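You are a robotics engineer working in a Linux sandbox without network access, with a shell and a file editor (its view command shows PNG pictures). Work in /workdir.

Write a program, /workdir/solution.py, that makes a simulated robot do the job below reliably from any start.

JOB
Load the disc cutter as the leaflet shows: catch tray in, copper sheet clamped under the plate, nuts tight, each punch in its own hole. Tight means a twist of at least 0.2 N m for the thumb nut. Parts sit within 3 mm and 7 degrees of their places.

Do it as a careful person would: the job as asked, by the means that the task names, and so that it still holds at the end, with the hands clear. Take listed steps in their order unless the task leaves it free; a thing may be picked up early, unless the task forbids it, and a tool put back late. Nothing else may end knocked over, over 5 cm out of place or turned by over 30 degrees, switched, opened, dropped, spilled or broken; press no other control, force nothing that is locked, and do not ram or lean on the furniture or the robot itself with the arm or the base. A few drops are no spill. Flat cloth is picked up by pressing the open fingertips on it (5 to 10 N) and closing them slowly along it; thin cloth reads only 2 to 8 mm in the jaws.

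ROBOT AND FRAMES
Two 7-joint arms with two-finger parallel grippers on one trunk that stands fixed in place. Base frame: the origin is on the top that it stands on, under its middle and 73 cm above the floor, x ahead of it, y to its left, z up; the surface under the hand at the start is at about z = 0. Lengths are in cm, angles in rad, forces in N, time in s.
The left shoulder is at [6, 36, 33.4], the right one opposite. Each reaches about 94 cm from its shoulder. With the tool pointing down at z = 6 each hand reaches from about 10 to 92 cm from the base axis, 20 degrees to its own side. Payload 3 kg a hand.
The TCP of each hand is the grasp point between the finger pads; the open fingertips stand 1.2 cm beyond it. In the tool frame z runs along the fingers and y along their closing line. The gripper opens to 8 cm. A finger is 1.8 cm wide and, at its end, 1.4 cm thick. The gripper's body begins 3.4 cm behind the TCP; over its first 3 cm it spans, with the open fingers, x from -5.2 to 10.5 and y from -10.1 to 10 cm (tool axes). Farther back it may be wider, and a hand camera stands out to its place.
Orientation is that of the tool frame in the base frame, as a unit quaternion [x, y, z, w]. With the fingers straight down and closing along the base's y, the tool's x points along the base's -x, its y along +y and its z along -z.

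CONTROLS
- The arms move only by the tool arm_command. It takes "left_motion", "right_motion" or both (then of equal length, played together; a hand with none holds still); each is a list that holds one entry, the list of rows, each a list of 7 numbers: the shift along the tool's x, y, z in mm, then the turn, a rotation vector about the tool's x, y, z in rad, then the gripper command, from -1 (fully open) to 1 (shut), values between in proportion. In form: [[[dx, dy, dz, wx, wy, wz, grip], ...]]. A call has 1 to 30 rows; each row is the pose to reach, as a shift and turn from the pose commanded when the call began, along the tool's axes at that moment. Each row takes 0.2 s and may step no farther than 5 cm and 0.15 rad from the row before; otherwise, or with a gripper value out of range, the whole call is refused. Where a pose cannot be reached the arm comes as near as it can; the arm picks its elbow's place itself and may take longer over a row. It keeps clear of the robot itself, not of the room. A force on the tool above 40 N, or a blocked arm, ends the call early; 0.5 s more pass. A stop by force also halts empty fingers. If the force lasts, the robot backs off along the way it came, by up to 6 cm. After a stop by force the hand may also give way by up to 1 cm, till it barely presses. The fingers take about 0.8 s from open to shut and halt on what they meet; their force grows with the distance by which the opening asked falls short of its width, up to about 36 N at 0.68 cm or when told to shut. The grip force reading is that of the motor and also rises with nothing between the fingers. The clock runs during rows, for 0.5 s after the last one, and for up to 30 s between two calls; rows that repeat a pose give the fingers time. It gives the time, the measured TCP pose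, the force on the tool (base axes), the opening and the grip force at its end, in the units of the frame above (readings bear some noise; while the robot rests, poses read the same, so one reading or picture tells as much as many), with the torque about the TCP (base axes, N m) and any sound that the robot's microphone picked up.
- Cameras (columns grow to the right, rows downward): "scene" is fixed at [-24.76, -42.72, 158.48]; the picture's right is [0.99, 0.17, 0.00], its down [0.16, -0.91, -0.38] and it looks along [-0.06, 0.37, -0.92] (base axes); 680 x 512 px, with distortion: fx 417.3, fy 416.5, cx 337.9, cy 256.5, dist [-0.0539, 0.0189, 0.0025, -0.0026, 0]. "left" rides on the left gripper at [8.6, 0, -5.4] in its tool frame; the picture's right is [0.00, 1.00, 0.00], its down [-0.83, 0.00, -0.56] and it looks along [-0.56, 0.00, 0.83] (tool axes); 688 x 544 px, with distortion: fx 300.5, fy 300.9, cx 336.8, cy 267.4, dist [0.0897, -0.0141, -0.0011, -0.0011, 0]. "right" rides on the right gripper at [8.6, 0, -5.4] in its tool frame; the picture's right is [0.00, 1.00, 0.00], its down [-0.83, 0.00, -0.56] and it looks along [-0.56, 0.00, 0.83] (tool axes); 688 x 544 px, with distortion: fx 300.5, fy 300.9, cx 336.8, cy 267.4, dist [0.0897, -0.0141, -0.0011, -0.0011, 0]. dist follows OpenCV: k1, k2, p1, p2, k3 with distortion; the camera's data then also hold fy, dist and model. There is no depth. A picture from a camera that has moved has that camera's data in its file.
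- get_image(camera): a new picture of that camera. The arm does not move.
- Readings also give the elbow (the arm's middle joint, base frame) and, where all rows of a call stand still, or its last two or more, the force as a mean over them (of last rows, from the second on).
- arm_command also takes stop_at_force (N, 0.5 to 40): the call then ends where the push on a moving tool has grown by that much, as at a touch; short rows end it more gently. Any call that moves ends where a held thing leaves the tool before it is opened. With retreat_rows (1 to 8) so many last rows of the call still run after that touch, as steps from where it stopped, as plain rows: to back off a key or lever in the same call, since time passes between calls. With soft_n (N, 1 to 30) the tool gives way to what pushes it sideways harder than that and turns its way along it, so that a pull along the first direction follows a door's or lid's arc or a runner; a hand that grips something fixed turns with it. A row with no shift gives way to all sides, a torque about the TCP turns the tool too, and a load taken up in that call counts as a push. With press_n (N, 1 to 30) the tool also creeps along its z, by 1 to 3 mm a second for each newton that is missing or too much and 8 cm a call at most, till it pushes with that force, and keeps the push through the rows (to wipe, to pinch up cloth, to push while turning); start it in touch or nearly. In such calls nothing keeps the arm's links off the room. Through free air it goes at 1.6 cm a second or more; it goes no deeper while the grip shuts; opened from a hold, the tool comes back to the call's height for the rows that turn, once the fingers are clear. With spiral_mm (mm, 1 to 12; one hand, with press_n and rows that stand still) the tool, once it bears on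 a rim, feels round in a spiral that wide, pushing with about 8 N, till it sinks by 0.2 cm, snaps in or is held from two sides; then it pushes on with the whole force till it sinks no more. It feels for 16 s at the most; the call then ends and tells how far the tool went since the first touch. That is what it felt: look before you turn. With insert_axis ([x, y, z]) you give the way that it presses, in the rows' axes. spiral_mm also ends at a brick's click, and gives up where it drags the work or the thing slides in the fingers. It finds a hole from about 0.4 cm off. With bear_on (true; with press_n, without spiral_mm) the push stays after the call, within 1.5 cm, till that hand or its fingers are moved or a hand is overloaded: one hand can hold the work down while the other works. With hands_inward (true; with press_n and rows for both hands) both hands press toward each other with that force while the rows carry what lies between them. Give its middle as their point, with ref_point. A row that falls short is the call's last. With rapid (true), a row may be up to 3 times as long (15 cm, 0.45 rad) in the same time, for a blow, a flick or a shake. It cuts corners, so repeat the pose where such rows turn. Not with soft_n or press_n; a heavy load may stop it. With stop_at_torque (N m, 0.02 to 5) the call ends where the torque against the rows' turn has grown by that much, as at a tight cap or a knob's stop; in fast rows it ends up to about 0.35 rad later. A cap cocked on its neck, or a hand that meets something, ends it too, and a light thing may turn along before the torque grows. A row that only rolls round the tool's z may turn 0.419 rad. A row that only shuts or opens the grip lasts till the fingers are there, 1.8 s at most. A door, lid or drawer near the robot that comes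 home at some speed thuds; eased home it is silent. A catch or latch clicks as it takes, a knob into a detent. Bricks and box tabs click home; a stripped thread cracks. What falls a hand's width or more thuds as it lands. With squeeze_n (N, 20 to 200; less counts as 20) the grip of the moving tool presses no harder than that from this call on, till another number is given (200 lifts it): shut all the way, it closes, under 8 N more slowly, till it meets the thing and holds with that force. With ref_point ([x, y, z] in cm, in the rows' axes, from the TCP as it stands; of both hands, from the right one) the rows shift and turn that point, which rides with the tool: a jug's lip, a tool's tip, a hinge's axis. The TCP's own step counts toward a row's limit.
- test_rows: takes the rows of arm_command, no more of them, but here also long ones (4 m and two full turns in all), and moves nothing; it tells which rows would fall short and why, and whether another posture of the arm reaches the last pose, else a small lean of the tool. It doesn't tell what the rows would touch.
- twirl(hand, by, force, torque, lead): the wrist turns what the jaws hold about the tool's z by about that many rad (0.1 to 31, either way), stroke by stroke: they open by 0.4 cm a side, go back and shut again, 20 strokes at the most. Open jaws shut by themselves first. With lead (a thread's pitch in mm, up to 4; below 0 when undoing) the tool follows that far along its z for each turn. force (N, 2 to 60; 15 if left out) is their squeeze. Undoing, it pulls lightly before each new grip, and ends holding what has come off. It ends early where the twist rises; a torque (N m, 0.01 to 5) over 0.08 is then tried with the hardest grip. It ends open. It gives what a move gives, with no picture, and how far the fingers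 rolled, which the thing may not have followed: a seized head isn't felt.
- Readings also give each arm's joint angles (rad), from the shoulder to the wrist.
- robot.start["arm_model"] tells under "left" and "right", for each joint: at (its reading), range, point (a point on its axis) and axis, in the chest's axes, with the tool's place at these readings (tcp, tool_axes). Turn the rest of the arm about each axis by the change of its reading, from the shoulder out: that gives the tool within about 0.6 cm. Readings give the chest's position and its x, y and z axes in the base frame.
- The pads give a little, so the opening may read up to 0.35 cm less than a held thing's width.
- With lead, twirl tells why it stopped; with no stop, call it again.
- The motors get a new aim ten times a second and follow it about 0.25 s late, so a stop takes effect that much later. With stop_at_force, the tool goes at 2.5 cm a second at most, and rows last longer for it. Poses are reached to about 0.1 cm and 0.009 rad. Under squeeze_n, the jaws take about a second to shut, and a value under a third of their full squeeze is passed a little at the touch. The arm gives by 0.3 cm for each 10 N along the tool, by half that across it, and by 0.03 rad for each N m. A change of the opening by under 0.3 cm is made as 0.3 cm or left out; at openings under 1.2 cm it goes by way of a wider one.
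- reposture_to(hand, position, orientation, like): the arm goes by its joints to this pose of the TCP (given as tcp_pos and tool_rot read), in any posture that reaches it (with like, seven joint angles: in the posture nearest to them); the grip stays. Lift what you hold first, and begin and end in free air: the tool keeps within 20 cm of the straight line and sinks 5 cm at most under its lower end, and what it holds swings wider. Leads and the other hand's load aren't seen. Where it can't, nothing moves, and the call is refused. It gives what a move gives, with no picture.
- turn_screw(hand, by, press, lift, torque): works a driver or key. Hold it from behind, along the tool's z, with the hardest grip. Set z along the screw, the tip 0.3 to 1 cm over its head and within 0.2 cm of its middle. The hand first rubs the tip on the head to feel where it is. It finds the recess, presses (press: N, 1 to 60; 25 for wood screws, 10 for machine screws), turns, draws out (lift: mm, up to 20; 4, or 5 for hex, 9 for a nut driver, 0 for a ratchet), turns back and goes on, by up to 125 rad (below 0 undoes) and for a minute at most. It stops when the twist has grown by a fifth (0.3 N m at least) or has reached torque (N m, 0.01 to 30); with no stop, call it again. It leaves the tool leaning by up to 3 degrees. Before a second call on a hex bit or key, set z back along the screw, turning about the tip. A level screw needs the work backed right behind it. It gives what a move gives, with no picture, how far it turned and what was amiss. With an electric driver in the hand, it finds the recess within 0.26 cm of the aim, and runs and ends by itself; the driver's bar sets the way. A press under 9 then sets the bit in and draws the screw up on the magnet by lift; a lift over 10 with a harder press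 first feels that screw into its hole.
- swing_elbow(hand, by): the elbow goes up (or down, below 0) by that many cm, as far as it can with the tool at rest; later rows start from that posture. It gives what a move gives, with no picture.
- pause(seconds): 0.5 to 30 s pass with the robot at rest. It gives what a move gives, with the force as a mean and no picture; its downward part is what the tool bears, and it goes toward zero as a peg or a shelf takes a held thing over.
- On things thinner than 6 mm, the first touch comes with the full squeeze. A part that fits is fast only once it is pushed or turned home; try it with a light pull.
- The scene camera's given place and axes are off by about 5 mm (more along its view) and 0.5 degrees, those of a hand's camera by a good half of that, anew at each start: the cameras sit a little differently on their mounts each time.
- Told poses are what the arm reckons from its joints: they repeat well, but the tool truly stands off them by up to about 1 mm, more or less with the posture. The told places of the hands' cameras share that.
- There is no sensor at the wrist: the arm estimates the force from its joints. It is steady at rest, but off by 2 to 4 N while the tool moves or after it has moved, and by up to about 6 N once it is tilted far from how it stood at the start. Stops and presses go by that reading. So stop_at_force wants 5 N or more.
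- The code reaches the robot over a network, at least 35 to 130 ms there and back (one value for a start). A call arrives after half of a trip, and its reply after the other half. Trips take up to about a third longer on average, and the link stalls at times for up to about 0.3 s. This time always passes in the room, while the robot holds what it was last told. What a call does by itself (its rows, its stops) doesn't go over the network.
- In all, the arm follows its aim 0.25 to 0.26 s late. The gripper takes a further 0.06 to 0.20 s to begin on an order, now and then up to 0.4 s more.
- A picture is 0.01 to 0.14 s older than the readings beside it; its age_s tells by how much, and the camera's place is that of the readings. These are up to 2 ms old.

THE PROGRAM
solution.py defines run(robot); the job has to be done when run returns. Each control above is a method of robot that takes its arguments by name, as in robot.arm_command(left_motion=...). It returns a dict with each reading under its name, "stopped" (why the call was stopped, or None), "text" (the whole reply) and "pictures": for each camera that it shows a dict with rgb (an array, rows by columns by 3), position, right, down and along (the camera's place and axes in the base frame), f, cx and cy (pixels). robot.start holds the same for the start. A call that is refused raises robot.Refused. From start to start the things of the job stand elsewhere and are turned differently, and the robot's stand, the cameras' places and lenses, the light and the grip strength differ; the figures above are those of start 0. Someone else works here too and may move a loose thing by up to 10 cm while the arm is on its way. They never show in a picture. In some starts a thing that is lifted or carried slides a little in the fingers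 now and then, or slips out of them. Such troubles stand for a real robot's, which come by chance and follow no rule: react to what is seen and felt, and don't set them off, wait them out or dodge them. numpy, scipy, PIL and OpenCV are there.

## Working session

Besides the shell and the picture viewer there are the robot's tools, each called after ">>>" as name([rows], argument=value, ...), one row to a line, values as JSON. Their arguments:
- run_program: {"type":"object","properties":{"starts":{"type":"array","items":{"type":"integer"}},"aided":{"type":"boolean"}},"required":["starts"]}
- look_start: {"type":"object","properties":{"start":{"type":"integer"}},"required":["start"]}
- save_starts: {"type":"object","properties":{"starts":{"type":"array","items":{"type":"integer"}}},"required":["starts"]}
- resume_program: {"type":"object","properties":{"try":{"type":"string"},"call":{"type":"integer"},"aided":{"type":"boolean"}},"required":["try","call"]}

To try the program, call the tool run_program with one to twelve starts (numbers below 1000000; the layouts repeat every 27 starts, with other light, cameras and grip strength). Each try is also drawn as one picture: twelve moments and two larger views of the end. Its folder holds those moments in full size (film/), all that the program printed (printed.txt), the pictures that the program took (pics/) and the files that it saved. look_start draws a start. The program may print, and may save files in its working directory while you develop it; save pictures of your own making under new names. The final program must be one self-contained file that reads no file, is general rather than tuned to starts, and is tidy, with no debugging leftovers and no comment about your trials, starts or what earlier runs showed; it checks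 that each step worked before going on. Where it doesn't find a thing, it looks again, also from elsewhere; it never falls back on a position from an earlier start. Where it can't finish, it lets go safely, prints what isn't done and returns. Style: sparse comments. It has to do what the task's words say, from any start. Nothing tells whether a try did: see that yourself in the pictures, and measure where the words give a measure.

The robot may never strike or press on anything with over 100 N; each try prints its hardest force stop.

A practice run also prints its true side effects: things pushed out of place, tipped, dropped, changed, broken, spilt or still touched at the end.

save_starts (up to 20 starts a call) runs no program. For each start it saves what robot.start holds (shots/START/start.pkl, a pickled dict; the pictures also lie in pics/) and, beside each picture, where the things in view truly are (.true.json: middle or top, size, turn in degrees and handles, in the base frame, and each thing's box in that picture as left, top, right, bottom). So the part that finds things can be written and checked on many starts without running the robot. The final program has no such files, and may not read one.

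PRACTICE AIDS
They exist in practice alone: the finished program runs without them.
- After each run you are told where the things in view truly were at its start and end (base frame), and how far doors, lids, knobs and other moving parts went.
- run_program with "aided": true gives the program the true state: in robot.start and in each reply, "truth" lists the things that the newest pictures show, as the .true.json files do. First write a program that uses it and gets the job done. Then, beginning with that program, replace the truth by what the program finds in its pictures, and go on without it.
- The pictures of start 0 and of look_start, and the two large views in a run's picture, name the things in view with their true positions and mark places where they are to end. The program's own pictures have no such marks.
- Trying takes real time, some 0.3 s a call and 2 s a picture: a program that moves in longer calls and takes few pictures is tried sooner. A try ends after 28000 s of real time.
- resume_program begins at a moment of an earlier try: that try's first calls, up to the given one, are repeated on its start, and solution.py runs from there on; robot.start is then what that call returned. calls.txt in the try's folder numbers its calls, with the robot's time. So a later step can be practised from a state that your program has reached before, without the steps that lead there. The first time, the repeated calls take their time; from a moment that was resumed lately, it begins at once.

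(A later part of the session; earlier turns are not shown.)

>>> run_program(starts=[206,223,270,272,273,276,278,279,281,282,284,290])

```text
start 206: the program ran to its end; ended at 1145 s after 565 calls; force stops 0; side effects: none; picture: runs/044_start206/film.png
truly, at the start (base frame, cm): catch tray middle [31.3, -15.8, 1.8], turned 7.0 degrees; copper sheet middle [29.0, 29.1, 2.2], turned -90.0 degrees; guide plate middle [44.1, 9.1, 2.3], turned -90.0 degrees; ten millimetre punch middle [43.6, 29.1, 3.5], turned -90.0 degrees; twelve millimetre punch middle [43.6, -6.3, 3.5], turned -90.0 degrees; fourteen millimetre punch middle [24.4, -3.4, 3.5], turned 179.0 degrees; sixteen millimetre punch middle [51.8, 36.6, 2.6], turned 163.0 degrees; nineteen millimetre punch middle [37.4, -6.9, 3.5], turned 105.0 degrees; twenty-two millimetre punch middle [50.2, -9.6, 1.1], turned 90.0 degrees; thumb nut middle [9.3, 17.9, 0.8], turned -165.0 degrees; thumb nut middle [47.3, 39.9, 0.8], turned -41.0 degrees; leaflet middle [63.1, 5.6, 13.3], turned -90.0 degrees; disc cutter base middle [33.6, 9.1, 4.5], turned -90.0 degrees; green work board middle [35.6, 9.1, 1.2], turned -90.0 degrees; blue cloth middle [45.1, -36.9, 1.6], its own corners [[49.8, -46.9, 0.5], [44.6, -37.2, 0.1], [36.0, -25.8, 0.1], [51.8, -38.8, 0.1]], 26% lying open
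truly, at the end (base frame, cm): catch tray middle [32.3, 9.1, 2.2], turned -90.0 degrees; copper sheet middle [33.7, 9.2, 5.2], turned -90.0 degrees; guide plate middle [33.7, 9.2, 5.8], turned -90.0 degrees; ten millimetre punch middle [33.7, 15.1, 7.8], turned -120.0 degrees; twelve millimetre punch middle [33.7, 13.3, 7.8], turned -90.0 degrees; fourteen millimetre punch middle [33.7, 11.3, 7.8], turned -166.0 degrees; sixteen millimetre punch middle [33.7, 9.1, 7.8], turned 125.0 degrees; nineteen millimetre punch middle [33.7, 6.6, 7.8], turned 105.0 degrees; twenty-two millimetre punch middle [33.8, 3.9, 7.8], turned -119.0 degrees; thumb nut middle [33.7, 0.6, 7.2], turned -7.0 degrees; thumb nut middle [33.7, 17.8, 7.2], turned 146.0 degrees
Trouble: a part slipped out of the fingers.
The disc cutter is loaded.

start 223: the program ran to its end; ended at 1164 s after 574 calls; force stops 0; side effects: none; picture: runs/044_start223/film.png
truly, at the start (base frame, cm): catch tray middle [27.2, -7.4, 1.8], turned -180.0 degrees; copper sheet middle [29.0, 34.1, 2.2], turned -90.0 degrees; guide plate middle [44.1, 14.1, 2.3], turned -90.0 degrees; ten millimetre punch middle [43.6, 34.1, 3.5], turned -90.0 degrees; twelve millimetre punch middle [43.6, -1.3, 3.5], turned -90.0 degrees; fourteen millimetre punch middle [20.7, 2.3, 0.7], turned 90.0 degrees; sixteen millimetre punch middle [19.5, 30.6, 2.6], turned -13.0 degrees; twenty-two millimetre punch middle [25.6, 15.7, 3.5], turned 125.0 degrees; thumb nut middle [48.6, 40.3, 0.9], turned -80.0 degrees; leaflet middle [61.3, 13.5, 13.3], turned -88.0 degrees
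truly, at the end (base frame, cm): catch tray middle [32.2, 14.0, 2.2], turned -90.0 degrees; copper sheet middle [33.6, 14.1, 5.2], turned -90.0 degrees; guide plate middle [33.6, 14.2, 5.8], turned -90.0 degrees; ten millimetre punch middle [33.6, 20.1, 7.8], turned -135.0 degrees; twelve millimetre punch middle [33.6, 18.3, 7.8], turned -90.0 degrees; fourteen millimetre punch middle [33.6, 16.3, 7.8], turned 133.0 degrees; sixteen millimetre punch middle [33.6, 14.0, 7.8], turned -89.0 degrees; nineteen millimetre punch middle [33.6, 11.6, 7.8], turned -50.0 degrees; twenty-two millimetre punch middle [33.6, 8.8, 7.8], turned 107.0 degrees; thumb nut middle [33.5, 22.7, 7.2], turned -108.0 degrees; thumb nut middle [33.6, 5.5, 7.2], turned -160.0 degrees
Trouble: a part slipped out of the fingers.
The disc cutter is loaded.

start 270: the program ran to its end; ended at 1232 s after 640 calls; force stops 0; side effects: none; picture: runs/044_start270/film.png
truly, at the start (base frame, cm): catch tray middle [22.2, -18.0, 1.8], turned -165.0 degrees; copper sheet middle [24.0, 24.1, 2.2], turned -90.0 degrees; guide plate middle [16.0, 3.1, 1.1], turned -94.0 degrees; ten millimetre punch middle [38.6, 24.1, 3.5], turned -90.0 degrees; twelve millimetre punch middle [38.6, -11.3, 3.5], turned -90.0 degrees; fourteen millimetre punch middle [39.5, 3.5, 3.5], turned -20.0 degrees; sixteen millimetre punch middle [44.2, 10.2, 2.6], turned 72.0 degrees; nineteen millimetre punch middle [42.2, -18.2, 3.5], turned -152.0 degrees; thumb nut middle [11.8, 18.3, 0.8], turned -135.0 degrees; thumb nut middle [33.9, 31.9, 1.7], turned -133.0 degrees; leaflet middle [57.0, 5.2, 13.3], turned -89.0 degrees; disc cutter base middle [28.6, 4.1, 4.5], turned -90.0 degrees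; green work board middle [30.6, 4.1, 1.2], turned -90.0 degrees
truly, at the end (base frame, cm): catch tray middle [27.2, 4.1, 2.2], turned -90.0 degrees; copper sheet middle [28.7, 4.1, 5.2], turned -90.0 degrees; guide plate middle [28.7, 4.2, 5.8], turned -90.0 degrees; ten millimetre punch middle [28.7, 10.1, 7.8], turned -105.0 degrees; twelve millimetre punch middle [28.7, 8.3, 7.8], turned -90.0 degrees; fourteen millimetre punch middle [28.7, 6.3, 7.8], turned -37.0 degrees; sixteen millimetre punch middle [28.7, 4.0, 7.8], turned 148.0 degrees; nineteen millimetre punch middle [28.7, 1.6, 7.8], turned -139.0 degrees; twenty-two millimetre punch middle [28.7, -1.1, 7.8], turned -162.0 degrees; thumb nut middle [28.7, -4.5, 7.2], turned 14.0 degrees; thumb nut middle [28.7, 12.7, 7.2], turned -122.0 degrees
Trouble: a part slipped out of the fingers.
Trouble: a part slipped out of the fingers.
The disc cutter is loaded.

start 272: the program ran to its end; ended at 2741 s after 1552 calls; force stops 0; side effects: cutter sheet is still touched; picture: runs/044_start272/film.png
truly, at the start (base frame, cm): catch tray middle [23.6, -19.3, 1.8], turned -33.0 degrees; copper sheet middle [29.0, 29.1, 2.2], turned -90.0 degrees; guide plate middle [44.0, 7.5, 2.3], turned 97.0 degrees; ten millimetre punch middle [43.6, 29.1, 3.5], turned -90.0 degrees; twelve millimetre punch middle [43.6, -6.3, 3.5], turned -90.0 degrees; sixteen millimetre punch middle [38.9, 26.4, 3.5], turned -138.0 degrees; twenty-two millimetre punch middle [59.7, 31.8, 2.6], turned -50.0 degrees; thumb nut middle [53.0, 38.9, 0.8], turned 87.0 degrees; thumb nut middle [26.2, 5.8, 1.7], turned 160.0 degrees; leaflet middle [60.2, 7.5, 13.3], turned -92.0 degrees; disc cutter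 base middle [33.6, 9.1, 4.5], turned -90.0 degrees; green work board middle [35.6, 9.1, 1.2], turned -90.0 degrees; blue cloth middle [45.1, -36.9, 1.6], its own corners [[49.8, -46.9, 0.5], [44.6, -37.2, 0.1], [36.0, -25.8, 0.1], [51.8, -38.8, 0.1]], 26% lying open
truly, at the end (base frame, cm): catch tray middle [32.2, 9.1, 2.2], turned -90.0 degrees; copper sheet middle [42.9, -39.1, 59.7], turned -152.0 degrees; guide plate middle [44.0, 7.5, 2.3], turned 97.0 degrees; ten millimetre punch middle [43.6, 29.1, 3.5], turned -90.0 degrees; twelve millimetre punch middle [43.6, -6.3, 3.5], turned -90.0 degrees; fourteen millimetre punch middle [40.9, -14.8, 3.5], turned -109.0 degrees; sixteen millimetre punch middle [38.9, 26.4, 3.5], turned -138.0 degrees; nineteen millimetre punch middle [36.4, -12.8, 3.5], turned -61.0 degrees; twenty-two millimetre punch middle [59.7, 31.8, 2.6], turned -50.0 degrees; thumb nut middle [53.0, 38.9, 0.8], turned 87.0 degrees; thumb nut middle [12.2, 13.6, 0.8], turned 141.0 degrees
Trouble: the copper sheet is not properly in its place.
Trouble: the copper sheet was not found.
Trouble: the catch tray is not where it was.
Trouble: the catch tray is not where it was.
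Trouble: the copper sheet was not found.
Trouble: the catch tray is not where it was.
Trouble: the copper sheet was not found.
Trouble: the catch tray is not where it was.
Trouble: the copper sheet was not found.
Trouble: the catch tray is not where it was.
Trouble: the copper sheet was not found.
Trouble: the catch tray is not where it was.
Not done: catch tray not in place, copper sheet not in place, guide plate not in place, thumb nut not in place, thumb nut not in place, 10 mm punch not in place, 12 mm punch not in place, 14 mm punch not in place, 16 mm punch not in place, 19 mm punch not in place, 22 mm punch not in place, nuts not felt to be tight.

start 273: the program ran to its end; ended at 1073 s after 548 calls; force stops 0; side effects: none; picture: runs/044_start273/film.png
truly, at the start (base frame, cm): catch tray middle [22.0, -19.0, 1.6], turned 84.0 degrees; copper sheet middle [29.0, 24.1, 2.2], turned -90.0 degrees; guide plate middle [44.1, 4.1, 2.3], turned -90.0 degrees; ten millimetre punch middle [43.6, 24.1, 3.5], turned -90.0 degrees; twelve millimetre punch middle [43.6, -11.3, 3.5], turned -90.0 degrees; fourteen millimetre punch middle [23.7, -0.7, 3.5], turned 76.0 degrees; sixteen millimetre punch middle [53.3, 25.4, 2.6], turned -131.0 degrees; nineteen millimetre punch middle [37.5, -14.7, 3.5], turned -101.0 degrees; twenty-two millimetre punch middle [40.1, 36.5, 2.6], turned 143.0 degrees; thumb nut middle [17.1, 11.7, 0.8], turned 137.0 degrees; thumb nut middle [16.0, 6.6, 0.8], turned -102.0 degrees; leaflet middle [61.0, 1.3, 13.3], turned -88.0 degrees
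truly, at the end (base frame, cm): catch tray middle [32.4, 4.1, 2.2], turned -90.0 degrees; copper sheet middle [33.7, 4.1, 5.2], turned -90.0 degrees; guide plate middle [33.7, 4.1, 5.8], turned -90.0 degrees; ten millimetre punch middle [33.8, 10.1, 7.8], turned -120.0 degrees; twelve millimetre punch middle [33.8, 8.2, 7.8], turned -90.0 degrees; fourteen millimetre punch middle [33.8, 6.2, 7.8], turned 45.0 degrees; sixteen millimetre punch middle [33.7, 4.0, 7.8], turned -132.0 degrees; nineteen millimetre punch middle [33.7, 1.6, 7.8], turned -88.0 degrees; twenty-two millimetre punch middle [33.7, -1.2, 7.8], turned -66.0 degrees; thumb nut middle [33.7, 12.7, 7.2], turned 79.0 degrees; thumb nut middle [33.6, -4.5, 7.2], turned 161.0 degrees
Trouble: a part slipped out of the fingers.
The disc cutter is loaded.

start 276: the program ran to its end; ended at 1241 s after 637 calls; force stops 0; side effects: none; picture: runs/044_start276/film.png
truly, at the start (base frame, cm): catch tray middle [35.3, -9.7, 1.8], turned -91.0 degrees; copper sheet middle [29.0, 29.1, 2.2], turned -90.0 degrees; guide plate middle [44.1, 9.1, 2.3], turned -90.0 degrees; ten millimetre punch middle [43.6, 29.1, 3.5], turned -90.0 degrees; twelve millimetre punch middle [43.6, -6.3, 3.5], turned -90.0 degrees; nineteen millimetre punch middle [17.6, -7.5, 2.6], turned -161.0 degrees; twenty-two millimetre punch middle [52.7, 38.8, 2.6], turned 47.0 degrees; thumb nut middle [25.7, 12.9, 1.7], turned -134.0 degrees; thumb nut middle [20.4, 2.4, 0.8], turned -177.0 degrees; leaflet middle [60.0, 11.2, 13.3], turned -90.0 degrees; blue cloth middle [45.1, -36.9, 1.6], its own corners [[49.8, -46.9, 0.5], [44.6, -37.2, 0.1], [35.8, -26.0, 0.1], [51.8, -38.8, 0.1]], 26% lying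 open; disc cutter base middle [33.6, 9.1, 4.5], turned -90.0 degrees
truly, at the end (base frame, cm): catch tray middle [32.3, 9.0, 2.2], turned -90.0 degrees; copper sheet middle [33.7, 9.0, 5.2], turned -90.0 degrees; guide plate middle [33.7, 9.1, 5.8], turned -90.0 degrees; ten millimetre punch middle [33.7, 15.0, 7.8], turned -120.0 degrees; twelve millimetre punch middle [33.7, 13.2, 7.8], turned -90.0 degrees; fourteen millimetre punch middle [33.7, 11.2, 7.8], turned 15.0 degrees; sixteen millimetre punch middle [33.7, 9.0, 7.8], turned -90.0 degrees; nineteen millimetre punch middle [33.7, 6.5, 7.8], turned -156.0 degrees; twenty-two millimetre punch middle [33.7, 3.8, 7.8], turned -30.0 degrees; thumb nut middle [33.6, 17.7, 7.2], turned 165.0 degrees; thumb nut middle [33.6, 0.5, 7.2], turned 71.0 degrees
Trouble: a part slipped out of the fingers.
The disc cutter is loaded.

start 278: the program ran to its end; ended at 963 s after 477 calls; force stops 0; side effects: none; picture: runs/044_start278/film.png
truly, at the start (base frame, cm): catch tray middle [22.1, -21.4, 1.8], turned 58.0 degrees; copper sheet middle [24.0, 24.1, 2.2], turned -90.0 degrees; guide plate middle [39.1, 4.1, 2.3], turned -90.0 degrees; ten millimetre punch middle [38.6, 24.1, 3.5], turned -90.0 degrees; twelve millimetre punch middle [38.6, -11.3, 3.5], turned -90.0 degrees; fourteen millimetre punch middle [20.4, -7.8, 3.5], turned 38.0 degrees; sixteen millimetre punch middle [46.2, 33.2, 2.6], turned -107.0 degrees; nineteen millimetre punch middle [33.3, -9.6, 3.5], turned -34.0 degrees; twenty-two millimetre punch middle [11.5, 8.2, 2.6], turned 44.0 degrees; thumb nut middle [34.4, 31.1, 1.7], turned 51.0 degrees; thumb nut middle [9.9, 20.6, 0.8], turned -25.0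 degrees; leaflet middle [56.9, 2.7, 13.3], turned -92.0 degrees; disc cutter base middle [28.6, 4.1, 4.5], turned -90.0 degrees; green work board middle [30.6, 4.1, 1.2], turned -90.0 degrees; blue cloth middle [40.1, -41.9, 1.6], its own corners [[44.8, -51.9, 0.5], [39.6, -42.2, 0.1], [31.0, -30.8, 0.1], [46.8, -43.8, 0.1]], 26% lying open
truly, at the end (base frame, cm): catch tray middle [27.3, 4.1, 2.2], turned -90.0 degrees; copper sheet middle [28.6, 4.2, 5.2], turned -91.0 degrees; guide plate middle [28.5, 4.1, 5.8], turned -90.0 degrees; ten millimetre punch middle [28.6, 10.0, 7.8], turned -139.0 degrees; twelve millimetre punch middle [28.6, 8.2, 7.8], turned -105.0 degrees; fourteen millimetre punch middle [28.6, 6.2, 7.8], turned 52.0 degrees; sixteen millimetre punch middle [28.6, 4.1, 7.8], turned -152.0 degrees; nineteen millimetre punch middle [28.6, 1.6, 7.8], turned -32.0 degrees; twenty-two millimetre punch middle [28.6, -1.2, 7.8], turned -29.0 degrees; thumb nut middle [28.6, -4.5, 7.2], turned -25.0 degrees; thumb nut middle [28.6, 12.7, 7.2], turned -102.0 degrees
The disc cutter is loaded.

start 279: the program ran to its end; ended at 981 s after 517 calls; force stops 0; side effects: none; picture: runs/044_start279/film.png
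truly, at the start (base frame, cm): catch tray middle [25.3, -16.4, 1.8], turned -90.0 degrees; copper sheet middle [24.0, 24.1, 2.2], turned -90.0 degrees; guide plate middle [19.4, 2.4, 1.5], turned -85.0 degrees; ten millimetre punch middle [38.6, 24.1, 3.5], turned -90.0 degrees; fourteen millimetre punch middle [15.1, -13.1, 2.6], turned 133.0 degrees; sixteen millimetre punch middle [45.2, 37.1, 2.6], turned 152.0 degrees; nineteen millimetre punch middle [46.3, -24.4, 2.6], turned 120.0 degrees; twenty-two millimetre punch middle [36.5, 6.3, 3.5], turned -97.0 degrees; thumb nut middle [28.8, 38.1, 0.8], turned 97.0 degrees; thumb nut middle [41.0, 5.9, 1.7], turned -59.0 degrees; leaflet middle [56.8, 8.2, 13.3], turned -94.0 degrees; disc cutter base middle [28.6, 4.1, 4.5], turned -90.0 degrees; green work board middle [30.6, 4.1, 1.2], turned -90.0 degrees; blue cloth middle [40.1, -41.9, 1.6], its own corners [[44.8, -51.9, 0.5], [39.6, -42.2, 0.1], [31.0, -30.8, 0.1], [46.8, -43.8, 0.1]], 26% lying open
truly, at the end (base frame, cm): catch tray middle [27.2, 4.1, 2.2], turned -90.0 degrees; copper sheet middle [28.6, 4.1, 5.2], turned -90.0 degrees; guide plate middle [28.6, 4.1, 5.8], turned -90.0 degrees; ten millimetre punch middle [28.6, 10.0, 7.8], turned -135.0 degrees; twelve millimetre punch middle [28.7, 8.2, 7.8], turned -90.0 degrees; fourteen millimetre punch middle [28.6, 6.2, 7.8], turned 178.0 degrees; sixteen millimetre punch middle [28.6, 4.0, 7.8], turned -56.0 degrees; nineteen millimetre punch middle [28.7, 1.5, 7.8], turned 150.0 degrees; twenty-two millimetre punch middle [28.6, -1.2, 7.8], turned -169.0 degrees; thumb nut middle [28.7, 12.7, 7.2], turned -6.0 degrees; thumb nut middle [28.6, -4.5, 7.2], turned -10.0 degrees
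The disc cutter is loaded.

start 281: the program ran to its end; ended at 1171 s after 629 calls; force stops 0; side effects: none; picture: runs/044_start281/film.png
truly, at the start (base frame, cm): catch tray middle [24.0, -10.3, 1.8], turned -164.0 degrees; copper sheet middle [29.0, 29.1, 2.2], turned -90.0 degrees; guide plate middle [41.8, 11.0, 2.1], turned 89.0 degrees; ten millimetre punch middle [43.6, 29.1, 3.5], turned -90.0 degrees; twelve millimetre punch middle [43.6, -6.3, 3.5], turned -90.0 degrees; fourteen millimetre punch middle [37.5, -4.5, 3.5], turned 163.0 degrees; sixteen millimetre punch middle [49.3, 21.9, 2.6], turned -87.0 degrees; nineteen millimetre punch middle [38.6, -8.9, 3.5], turned 10.0 degrees; thumb nut middle [53.5, 35.8, 0.8], turned -173.0 degrees; leaflet middle [62.4, 8.1, 13.3], turned -87.0 degrees; green work board middle [35.6, 9.1, 1.2], turned -90.0 degrees; disc cutter base middle [33.6, 9.1, 4.5], turned -90.0 degrees
truly, at the end (base frame, cm): catch tray middle [32.3, 9.2, 2.2], turned -90.0 degrees; copper sheet middle [33.7, 9.2, 5.2], turned -90.0 degrees; guide plate middle [33.6, 9.2, 5.8], turned -90.0 degrees; ten millimetre punch middle [33.7, 15.1, 7.8], turned -120.0 degrees; twelve millimetre punch middle [33.6, 13.2, 7.8], turned -90.0 degrees; fourteen millimetre punch middle [33.6, 11.3, 7.8], turned 162.0 degrees; sixteen millimetre punch middle [33.6, 9.0, 7.8], turned -15.0 degrees; nineteen millimetre punch middle [33.7, 6.6, 7.8], turned 13.0 degrees; twenty-two millimetre punch middle [33.6, 3.9, 7.8], turned -108.0 degrees; thumb nut middle [33.6, 17.8, 7.2], turned 165.0 degrees; thumb nut middle [33.6, 0.6, 7.2], turned -150.0 degrees
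Trouble: a part slipped out of the fingers.
Trouble: a part slipped out of the fingers.
The disc cutter is loaded.

start 282: the program ran to its end; ended at 1033 s after 487 calls; force stops 0; side effects: none; picture: runs/044_start282/film.png
truly, at the start (base frame, cm): catch tray middle [20.2, -16.1, 1.8], turned 120.0 degrees; copper sheet middle [24.0, 29.1, 2.2], turned -90.0 degrees; guide plate middle [39.1, 9.1, 2.3], turned -90.0 degrees; twelve millimetre punch middle [38.6, -6.3, 3.5], turned -90.0 degrees; sixteen millimetre punch middle [20.4, 8.6, 3.5], turned -13.0 degrees; nineteen millimetre punch middle [41.9, -13.4, 3.5], turned 149.0 degrees; twenty-two millimetre punch middle [26.1, 41.0, 2.6], turned 155.0 degrees; thumb nut middle [49.6, 42.8, 0.8], turned 150.0 degrees; thumb nut middle [46.0, 34.8, 0.8], turned 28.0 degrees; leaflet middle [57.3, 6.2, 13.3], turned -90.0 degrees
truly, at the end (base frame, cm): catch tray middle [27.3, 9.1, 2.2], turned -90.0 degrees; copper sheet middle [28.6, 9.1, 5.2], turned -90.0 degrees; guide plate middle [28.6, 9.0, 5.8], turned -90.0 degrees; ten millimetre punch middle [28.7, 14.9, 7.8], turned -120.0 degrees; twelve millimetre punch middle [28.6, 13.1, 7.8], turned -90.0 degrees; fourteen millimetre punch middle [28.6, 11.1, 7.8], turned -114.0 degrees; sixteen millimetre punch middle [28.6, 8.9, 7.8], turned -45.0 degrees; nineteen millimetre punch middle [28.7, 6.4, 7.8], turned 179.0 degrees; twenty-two millimetre punch middle [28.6, 3.7, 7.8], turned 110.0 degrees; thumb nut middle [28.6, 0.5, 7.2], turned 20.0 degrees; thumb nut middle [28.6, 17.7, 7.2], turned -8.0 degrees
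The disc cutter is loaded.

start 284: the program ran to its end; ended at 1156 s after 549 calls; force stops 0; side effects: none; picture: runs/044_start284/film.png
truly, at the start (base frame, cm): catch tray middle [21.3, 0.1, 1.5], turned 81.0 degrees; copper sheet middle [29.0, 29.1, 2.2], turned -90.0 degrees; guide plate middle [44.1, 9.1, 2.3], turned -90.0 degrees; ten millimetre punch middle [43.6, 29.1, 3.5], turned -90.0 degrees; twelve millimetre punch middle [43.6, -6.3, 3.5], turned -90.0 degrees; fourteen millimetre punch middle [14.5, -9.6, 2.6], turned -70.0 degrees; sixteen millimetre punch middle [53.5, 36.4, 2.6], turned -26.0 degrees; nineteen millimetre punch middle [50.3, -5.6, 0.9], turned -89.0 degrees; twenty-two millimetre punch middle [35.8, 42.0, 2.6], turned -5.0 degrees; thumb nut middle [18.0, 20.7, 0.8], turned -49.0 degrees; leaflet middle [63.0, 11.8, 13.3], turned -89.0 degrees; disc cutter base middle [33.6, 9.1, 4.5], turned -90.0 degrees; green work board middle [35.6, 9.1, 1.2], turned -90.0 degrees
truly, at the end (base frame, cm): catch tray middle [32.3, 9.1, 2.2], turned -90.0 degrees; copper sheet middle [33.7, 9.1, 5.2], turned -90.0 degrees; guide plate middle [33.7, 9.1, 5.8], turned -90.0 degrees; ten millimetre punch middle [33.7, 15.0, 7.8], turned -120.0 degrees; twelve millimetre punch middle [33.7, 13.2, 7.8], turned -90.0 degrees; fourteen millimetre punch middle [33.7, 11.2, 7.8], turned -26.0 degrees; sixteen millimetre punch middle [33.7, 9.0, 7.8], turned -42.0 degrees; nineteen millimetre punch middle [33.7, 6.6, 7.8], turned -76.0 degrees; twenty-two millimetre punch middle [33.7, 3.8, 7.8], turned -110.0 degrees; thumb nut middle [33.7, 17.7, 7.2], turned 133.0 degrees; thumb nut middle [33.6, 0.5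, 7.2], turned -143.0 degrees
The disc cutter is loaded.

start 290: the program ran to its end; ended at 984 s after 501 calls; force stops 0; side effects: none; picture: runs/044_start290/film.png
truly, at the start (base frame, cm): catch tray middle [25.6, -13.2, 1.8], turned -107.0 degrees; copper sheet middle [29.0, 29.1, 2.2], turned -90.0 degrees; guide plate middle [44.1, 9.1, 2.3], turned -90.0 degrees; ten millimetre punch middle [43.6, 29.1, 3.5], turned -90.0 degrees; twelve millimetre punch middle [43.6, -6.3, 3.5], turned -90.0 degrees; fourteen millimetre punch middle [48.2, -21.9, 2.6], turned 144.0 degrees; sixteen millimetre punch middle [10.6, 17.0, 2.6], turned -37.0 degrees; nineteen millimetre punch middle [37.0, -6.8, 3.5], turned -157.0 degrees; twenty-two millimetre punch middle [48.4, 40.9, 2.6], turned 140.0 degrees; thumb nut middle [25.8, 5.1, 1.7], turned 137.0 degrees; thumb nut middle [33.9, 42.8, 0.8], turned 122.0 degrees; leaflet middle [63.2, 4.9, 13.3], turned -90.0 degrees; green work board middle [35.6, 9.1, 1.2], turned -90.0 degrees; disc cutter base middle [33.6, 9.1, 4.5], turned -90.0 degrees
truly, at the end (base frame, cm): catch tray middle [32.3, 9.1, 2.2], turned -90.0 degrees; copper sheet middle [33.7, 9.2, 5.2], turned -90.0 degrees; guide plate middle [33.7, 9.1, 5.8], turned -90.0 degrees; ten millimetre punch middle [33.7, 15.0, 7.8], turned -120.0 degrees; twelve millimetre punch middle [33.7, 13.2, 7.8], turned -90.0 degrees; fourteen millimetre punch middle [33.7, 11.2, 7.8], turned 174.0 degrees; sixteen millimetre punch middle [33.7, 9.0, 7.8], turned -173.0 degrees; nineteen millimetre punch middle [33.7, 6.6, 7.8], turned -157.0 degrees; twenty-two millimetre punch middle [33.7, 3.8, 7.8], turned 64.0 degrees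; thumb nut middle [33.7, 0.5, 7.2], turned 121.0 degrees; thumb nut middle [33.7, 17.7, 7.2], turned 13.0 degrees
The disc cutter is loaded.
```

```bash
cd /workdir; ls; wc -l solution.py src/*.py; cat runs/044_start272/printed.txt | head -80; ls runs/044_start272 runs/044_start272/pics | head -120
```

```text
bench0.pkl
bench1.pkl
bench10.pkl
bench11.pkl
bench13.pkl
bench21.pkl
bench25.pkl
bench26.pkl
bench29.pkl
bench4.pkl
bench44.pkl
bench5.pkl
bench7.pkl
build.sh
c3.pkl
dev.py
dev.sh
e1.py
e2.py
e3.py
e4.py
e5.py
e6.py
e7.py
ed.py
ehead.py
ev.sh
g1.py
g2.py
g3.py
g4.py
g5.py
k1.py
k2.py
lg.sh
lib.py
mkbench.py
mkexp.py
mkstate.py
nutset.py
nuttest.py
nuttest2.py
nuttest3.py
o1.txt
o2.txt
p1.py
p2.py
p3.py
p4.py
pics
runs
rv.py
s1.py
shots
show.py
solution.py
solution_041.py
solution_042.py
solution_043.py
solution_044.py
src
src_032
src_039
src_040
src_041
src_042
src_043
src_044
st_206_206.pkl
st_206_411.pkl
st_215_334.pkl
st_215_515.pkl
start0
state.pkl
state_021.pkl
summ.py
summ2.py
t.py
t2.py
tdrop.py
tdry.py
tf.sh
tfind.py
tsight.py
tsurv.py
v.png
v206.png
v215.png
x1.py
x2.py
x3.py
x4.py
x5.py
x6.py
x7.py
x8.py
x9.py
xlib.py
z_debug.py
z_drop.py
  2198 solution.py
   183 src/a_head.py
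    92 src/b_arm.py
    98 src/c_view.py
   207 src/d_fit.py
   438 src/e_find.py
   113 src/f_drive.py
   145 src/g_plan.py
   418 src/h_moves.py
   504 src/i_job.py
  4396 total
Trouble: the copper sheet is not properly in its place.
Trouble: the copper sheet was not found.
Trouble: the catch tray is not where it was.
Trouble: the catch tray is not where it was.
Trouble: the copper sheet was not found.
Trouble: the catch tray is not where it was.
Trouble: the copper sheet was not found.
Trouble: the catch tray is not where it was.
Trouble: the copper sheet was not found.
Trouble: the catch tray is not where it was.
Trouble: the copper sheet was not found.
Trouble: the catch tray is not where it was.
Not done: catch tray not in place, copper sheet not in place, guide plate not in place, thumb nut not in place, thumb nut not in place, 10 mm punch not in place, 12 mm punch not in place, 14 mm punch not in place, 16 mm punch not in place, 19 mm punch not in place, 22 mm punch not in place, nuts not felt to be tight.
runs/044_start272:
calls.txt
film
film.png
pics
printed.txt
solution.py

runs/044_start272/pics:
000_left.json
000_left.png
000_right.json
000_right.png
000_scene.json
000_scene.png
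007_right.json
007_right.png
010_right.json
010_right.png
014_right.json
014_right.png
017_right.json
017_right.png
021_right.json
021_right.png
024_right.json
024_right.png
028_right.json
028_right.png
031_right.json
031_right.png
036_left.json
036_left.png
040_left.json
040_left.png
044_left.json
044_left.png
047_left.json
047_left.png
051_left.json
051_left.png
054_left.json
054_left.png
058_left.json
058_left.png
066_right.json
066_right.png
069_right.json
069_right.png
074_right.json
074_right.png
079_right.json
079_right.png
083_right.json
083_right.png
091_right.json
091_right.png
096_left.json
096_left.png
1002_right.json
1002_right.png
1007_right.json
1007_right.png
1011_right.json
1011_right.png
1015_right.json
1015_right.png
1019_right.json
1019_right.png
1023_right.json
1023_right.png
1027_right.json
1027_right.png
102_left.json
102_left.png
1031_left.json
1031_left.png
1035_left.json
1035_left.png
1039_left.json
1039_left.png
1043_left.json
1043_left.png
1047_left.json
1047_left.png
1051_left.json
1051_left.png
1055_left.json
1055_left.png
1059_left.json
1059_left.png
105_left.json
105_left.png
1064_left.json
1064_left.png
1069_left.json
1069_left.png
1073_left.json
1073_left.png
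1078_left.json
1078_left.png
1082_left.json
1082_left.png
1088_right.json
1088_right.png
1093_right.json
1093_right.png
1096_right.json
1096_right.png
1099_right.json
1099_right.png
1102_right.json
1102_right.png
1106_right.json
1106_right.png
1109_right.json
1109_right.png
1112_right.json
1112_right.png
1116_left.json
```

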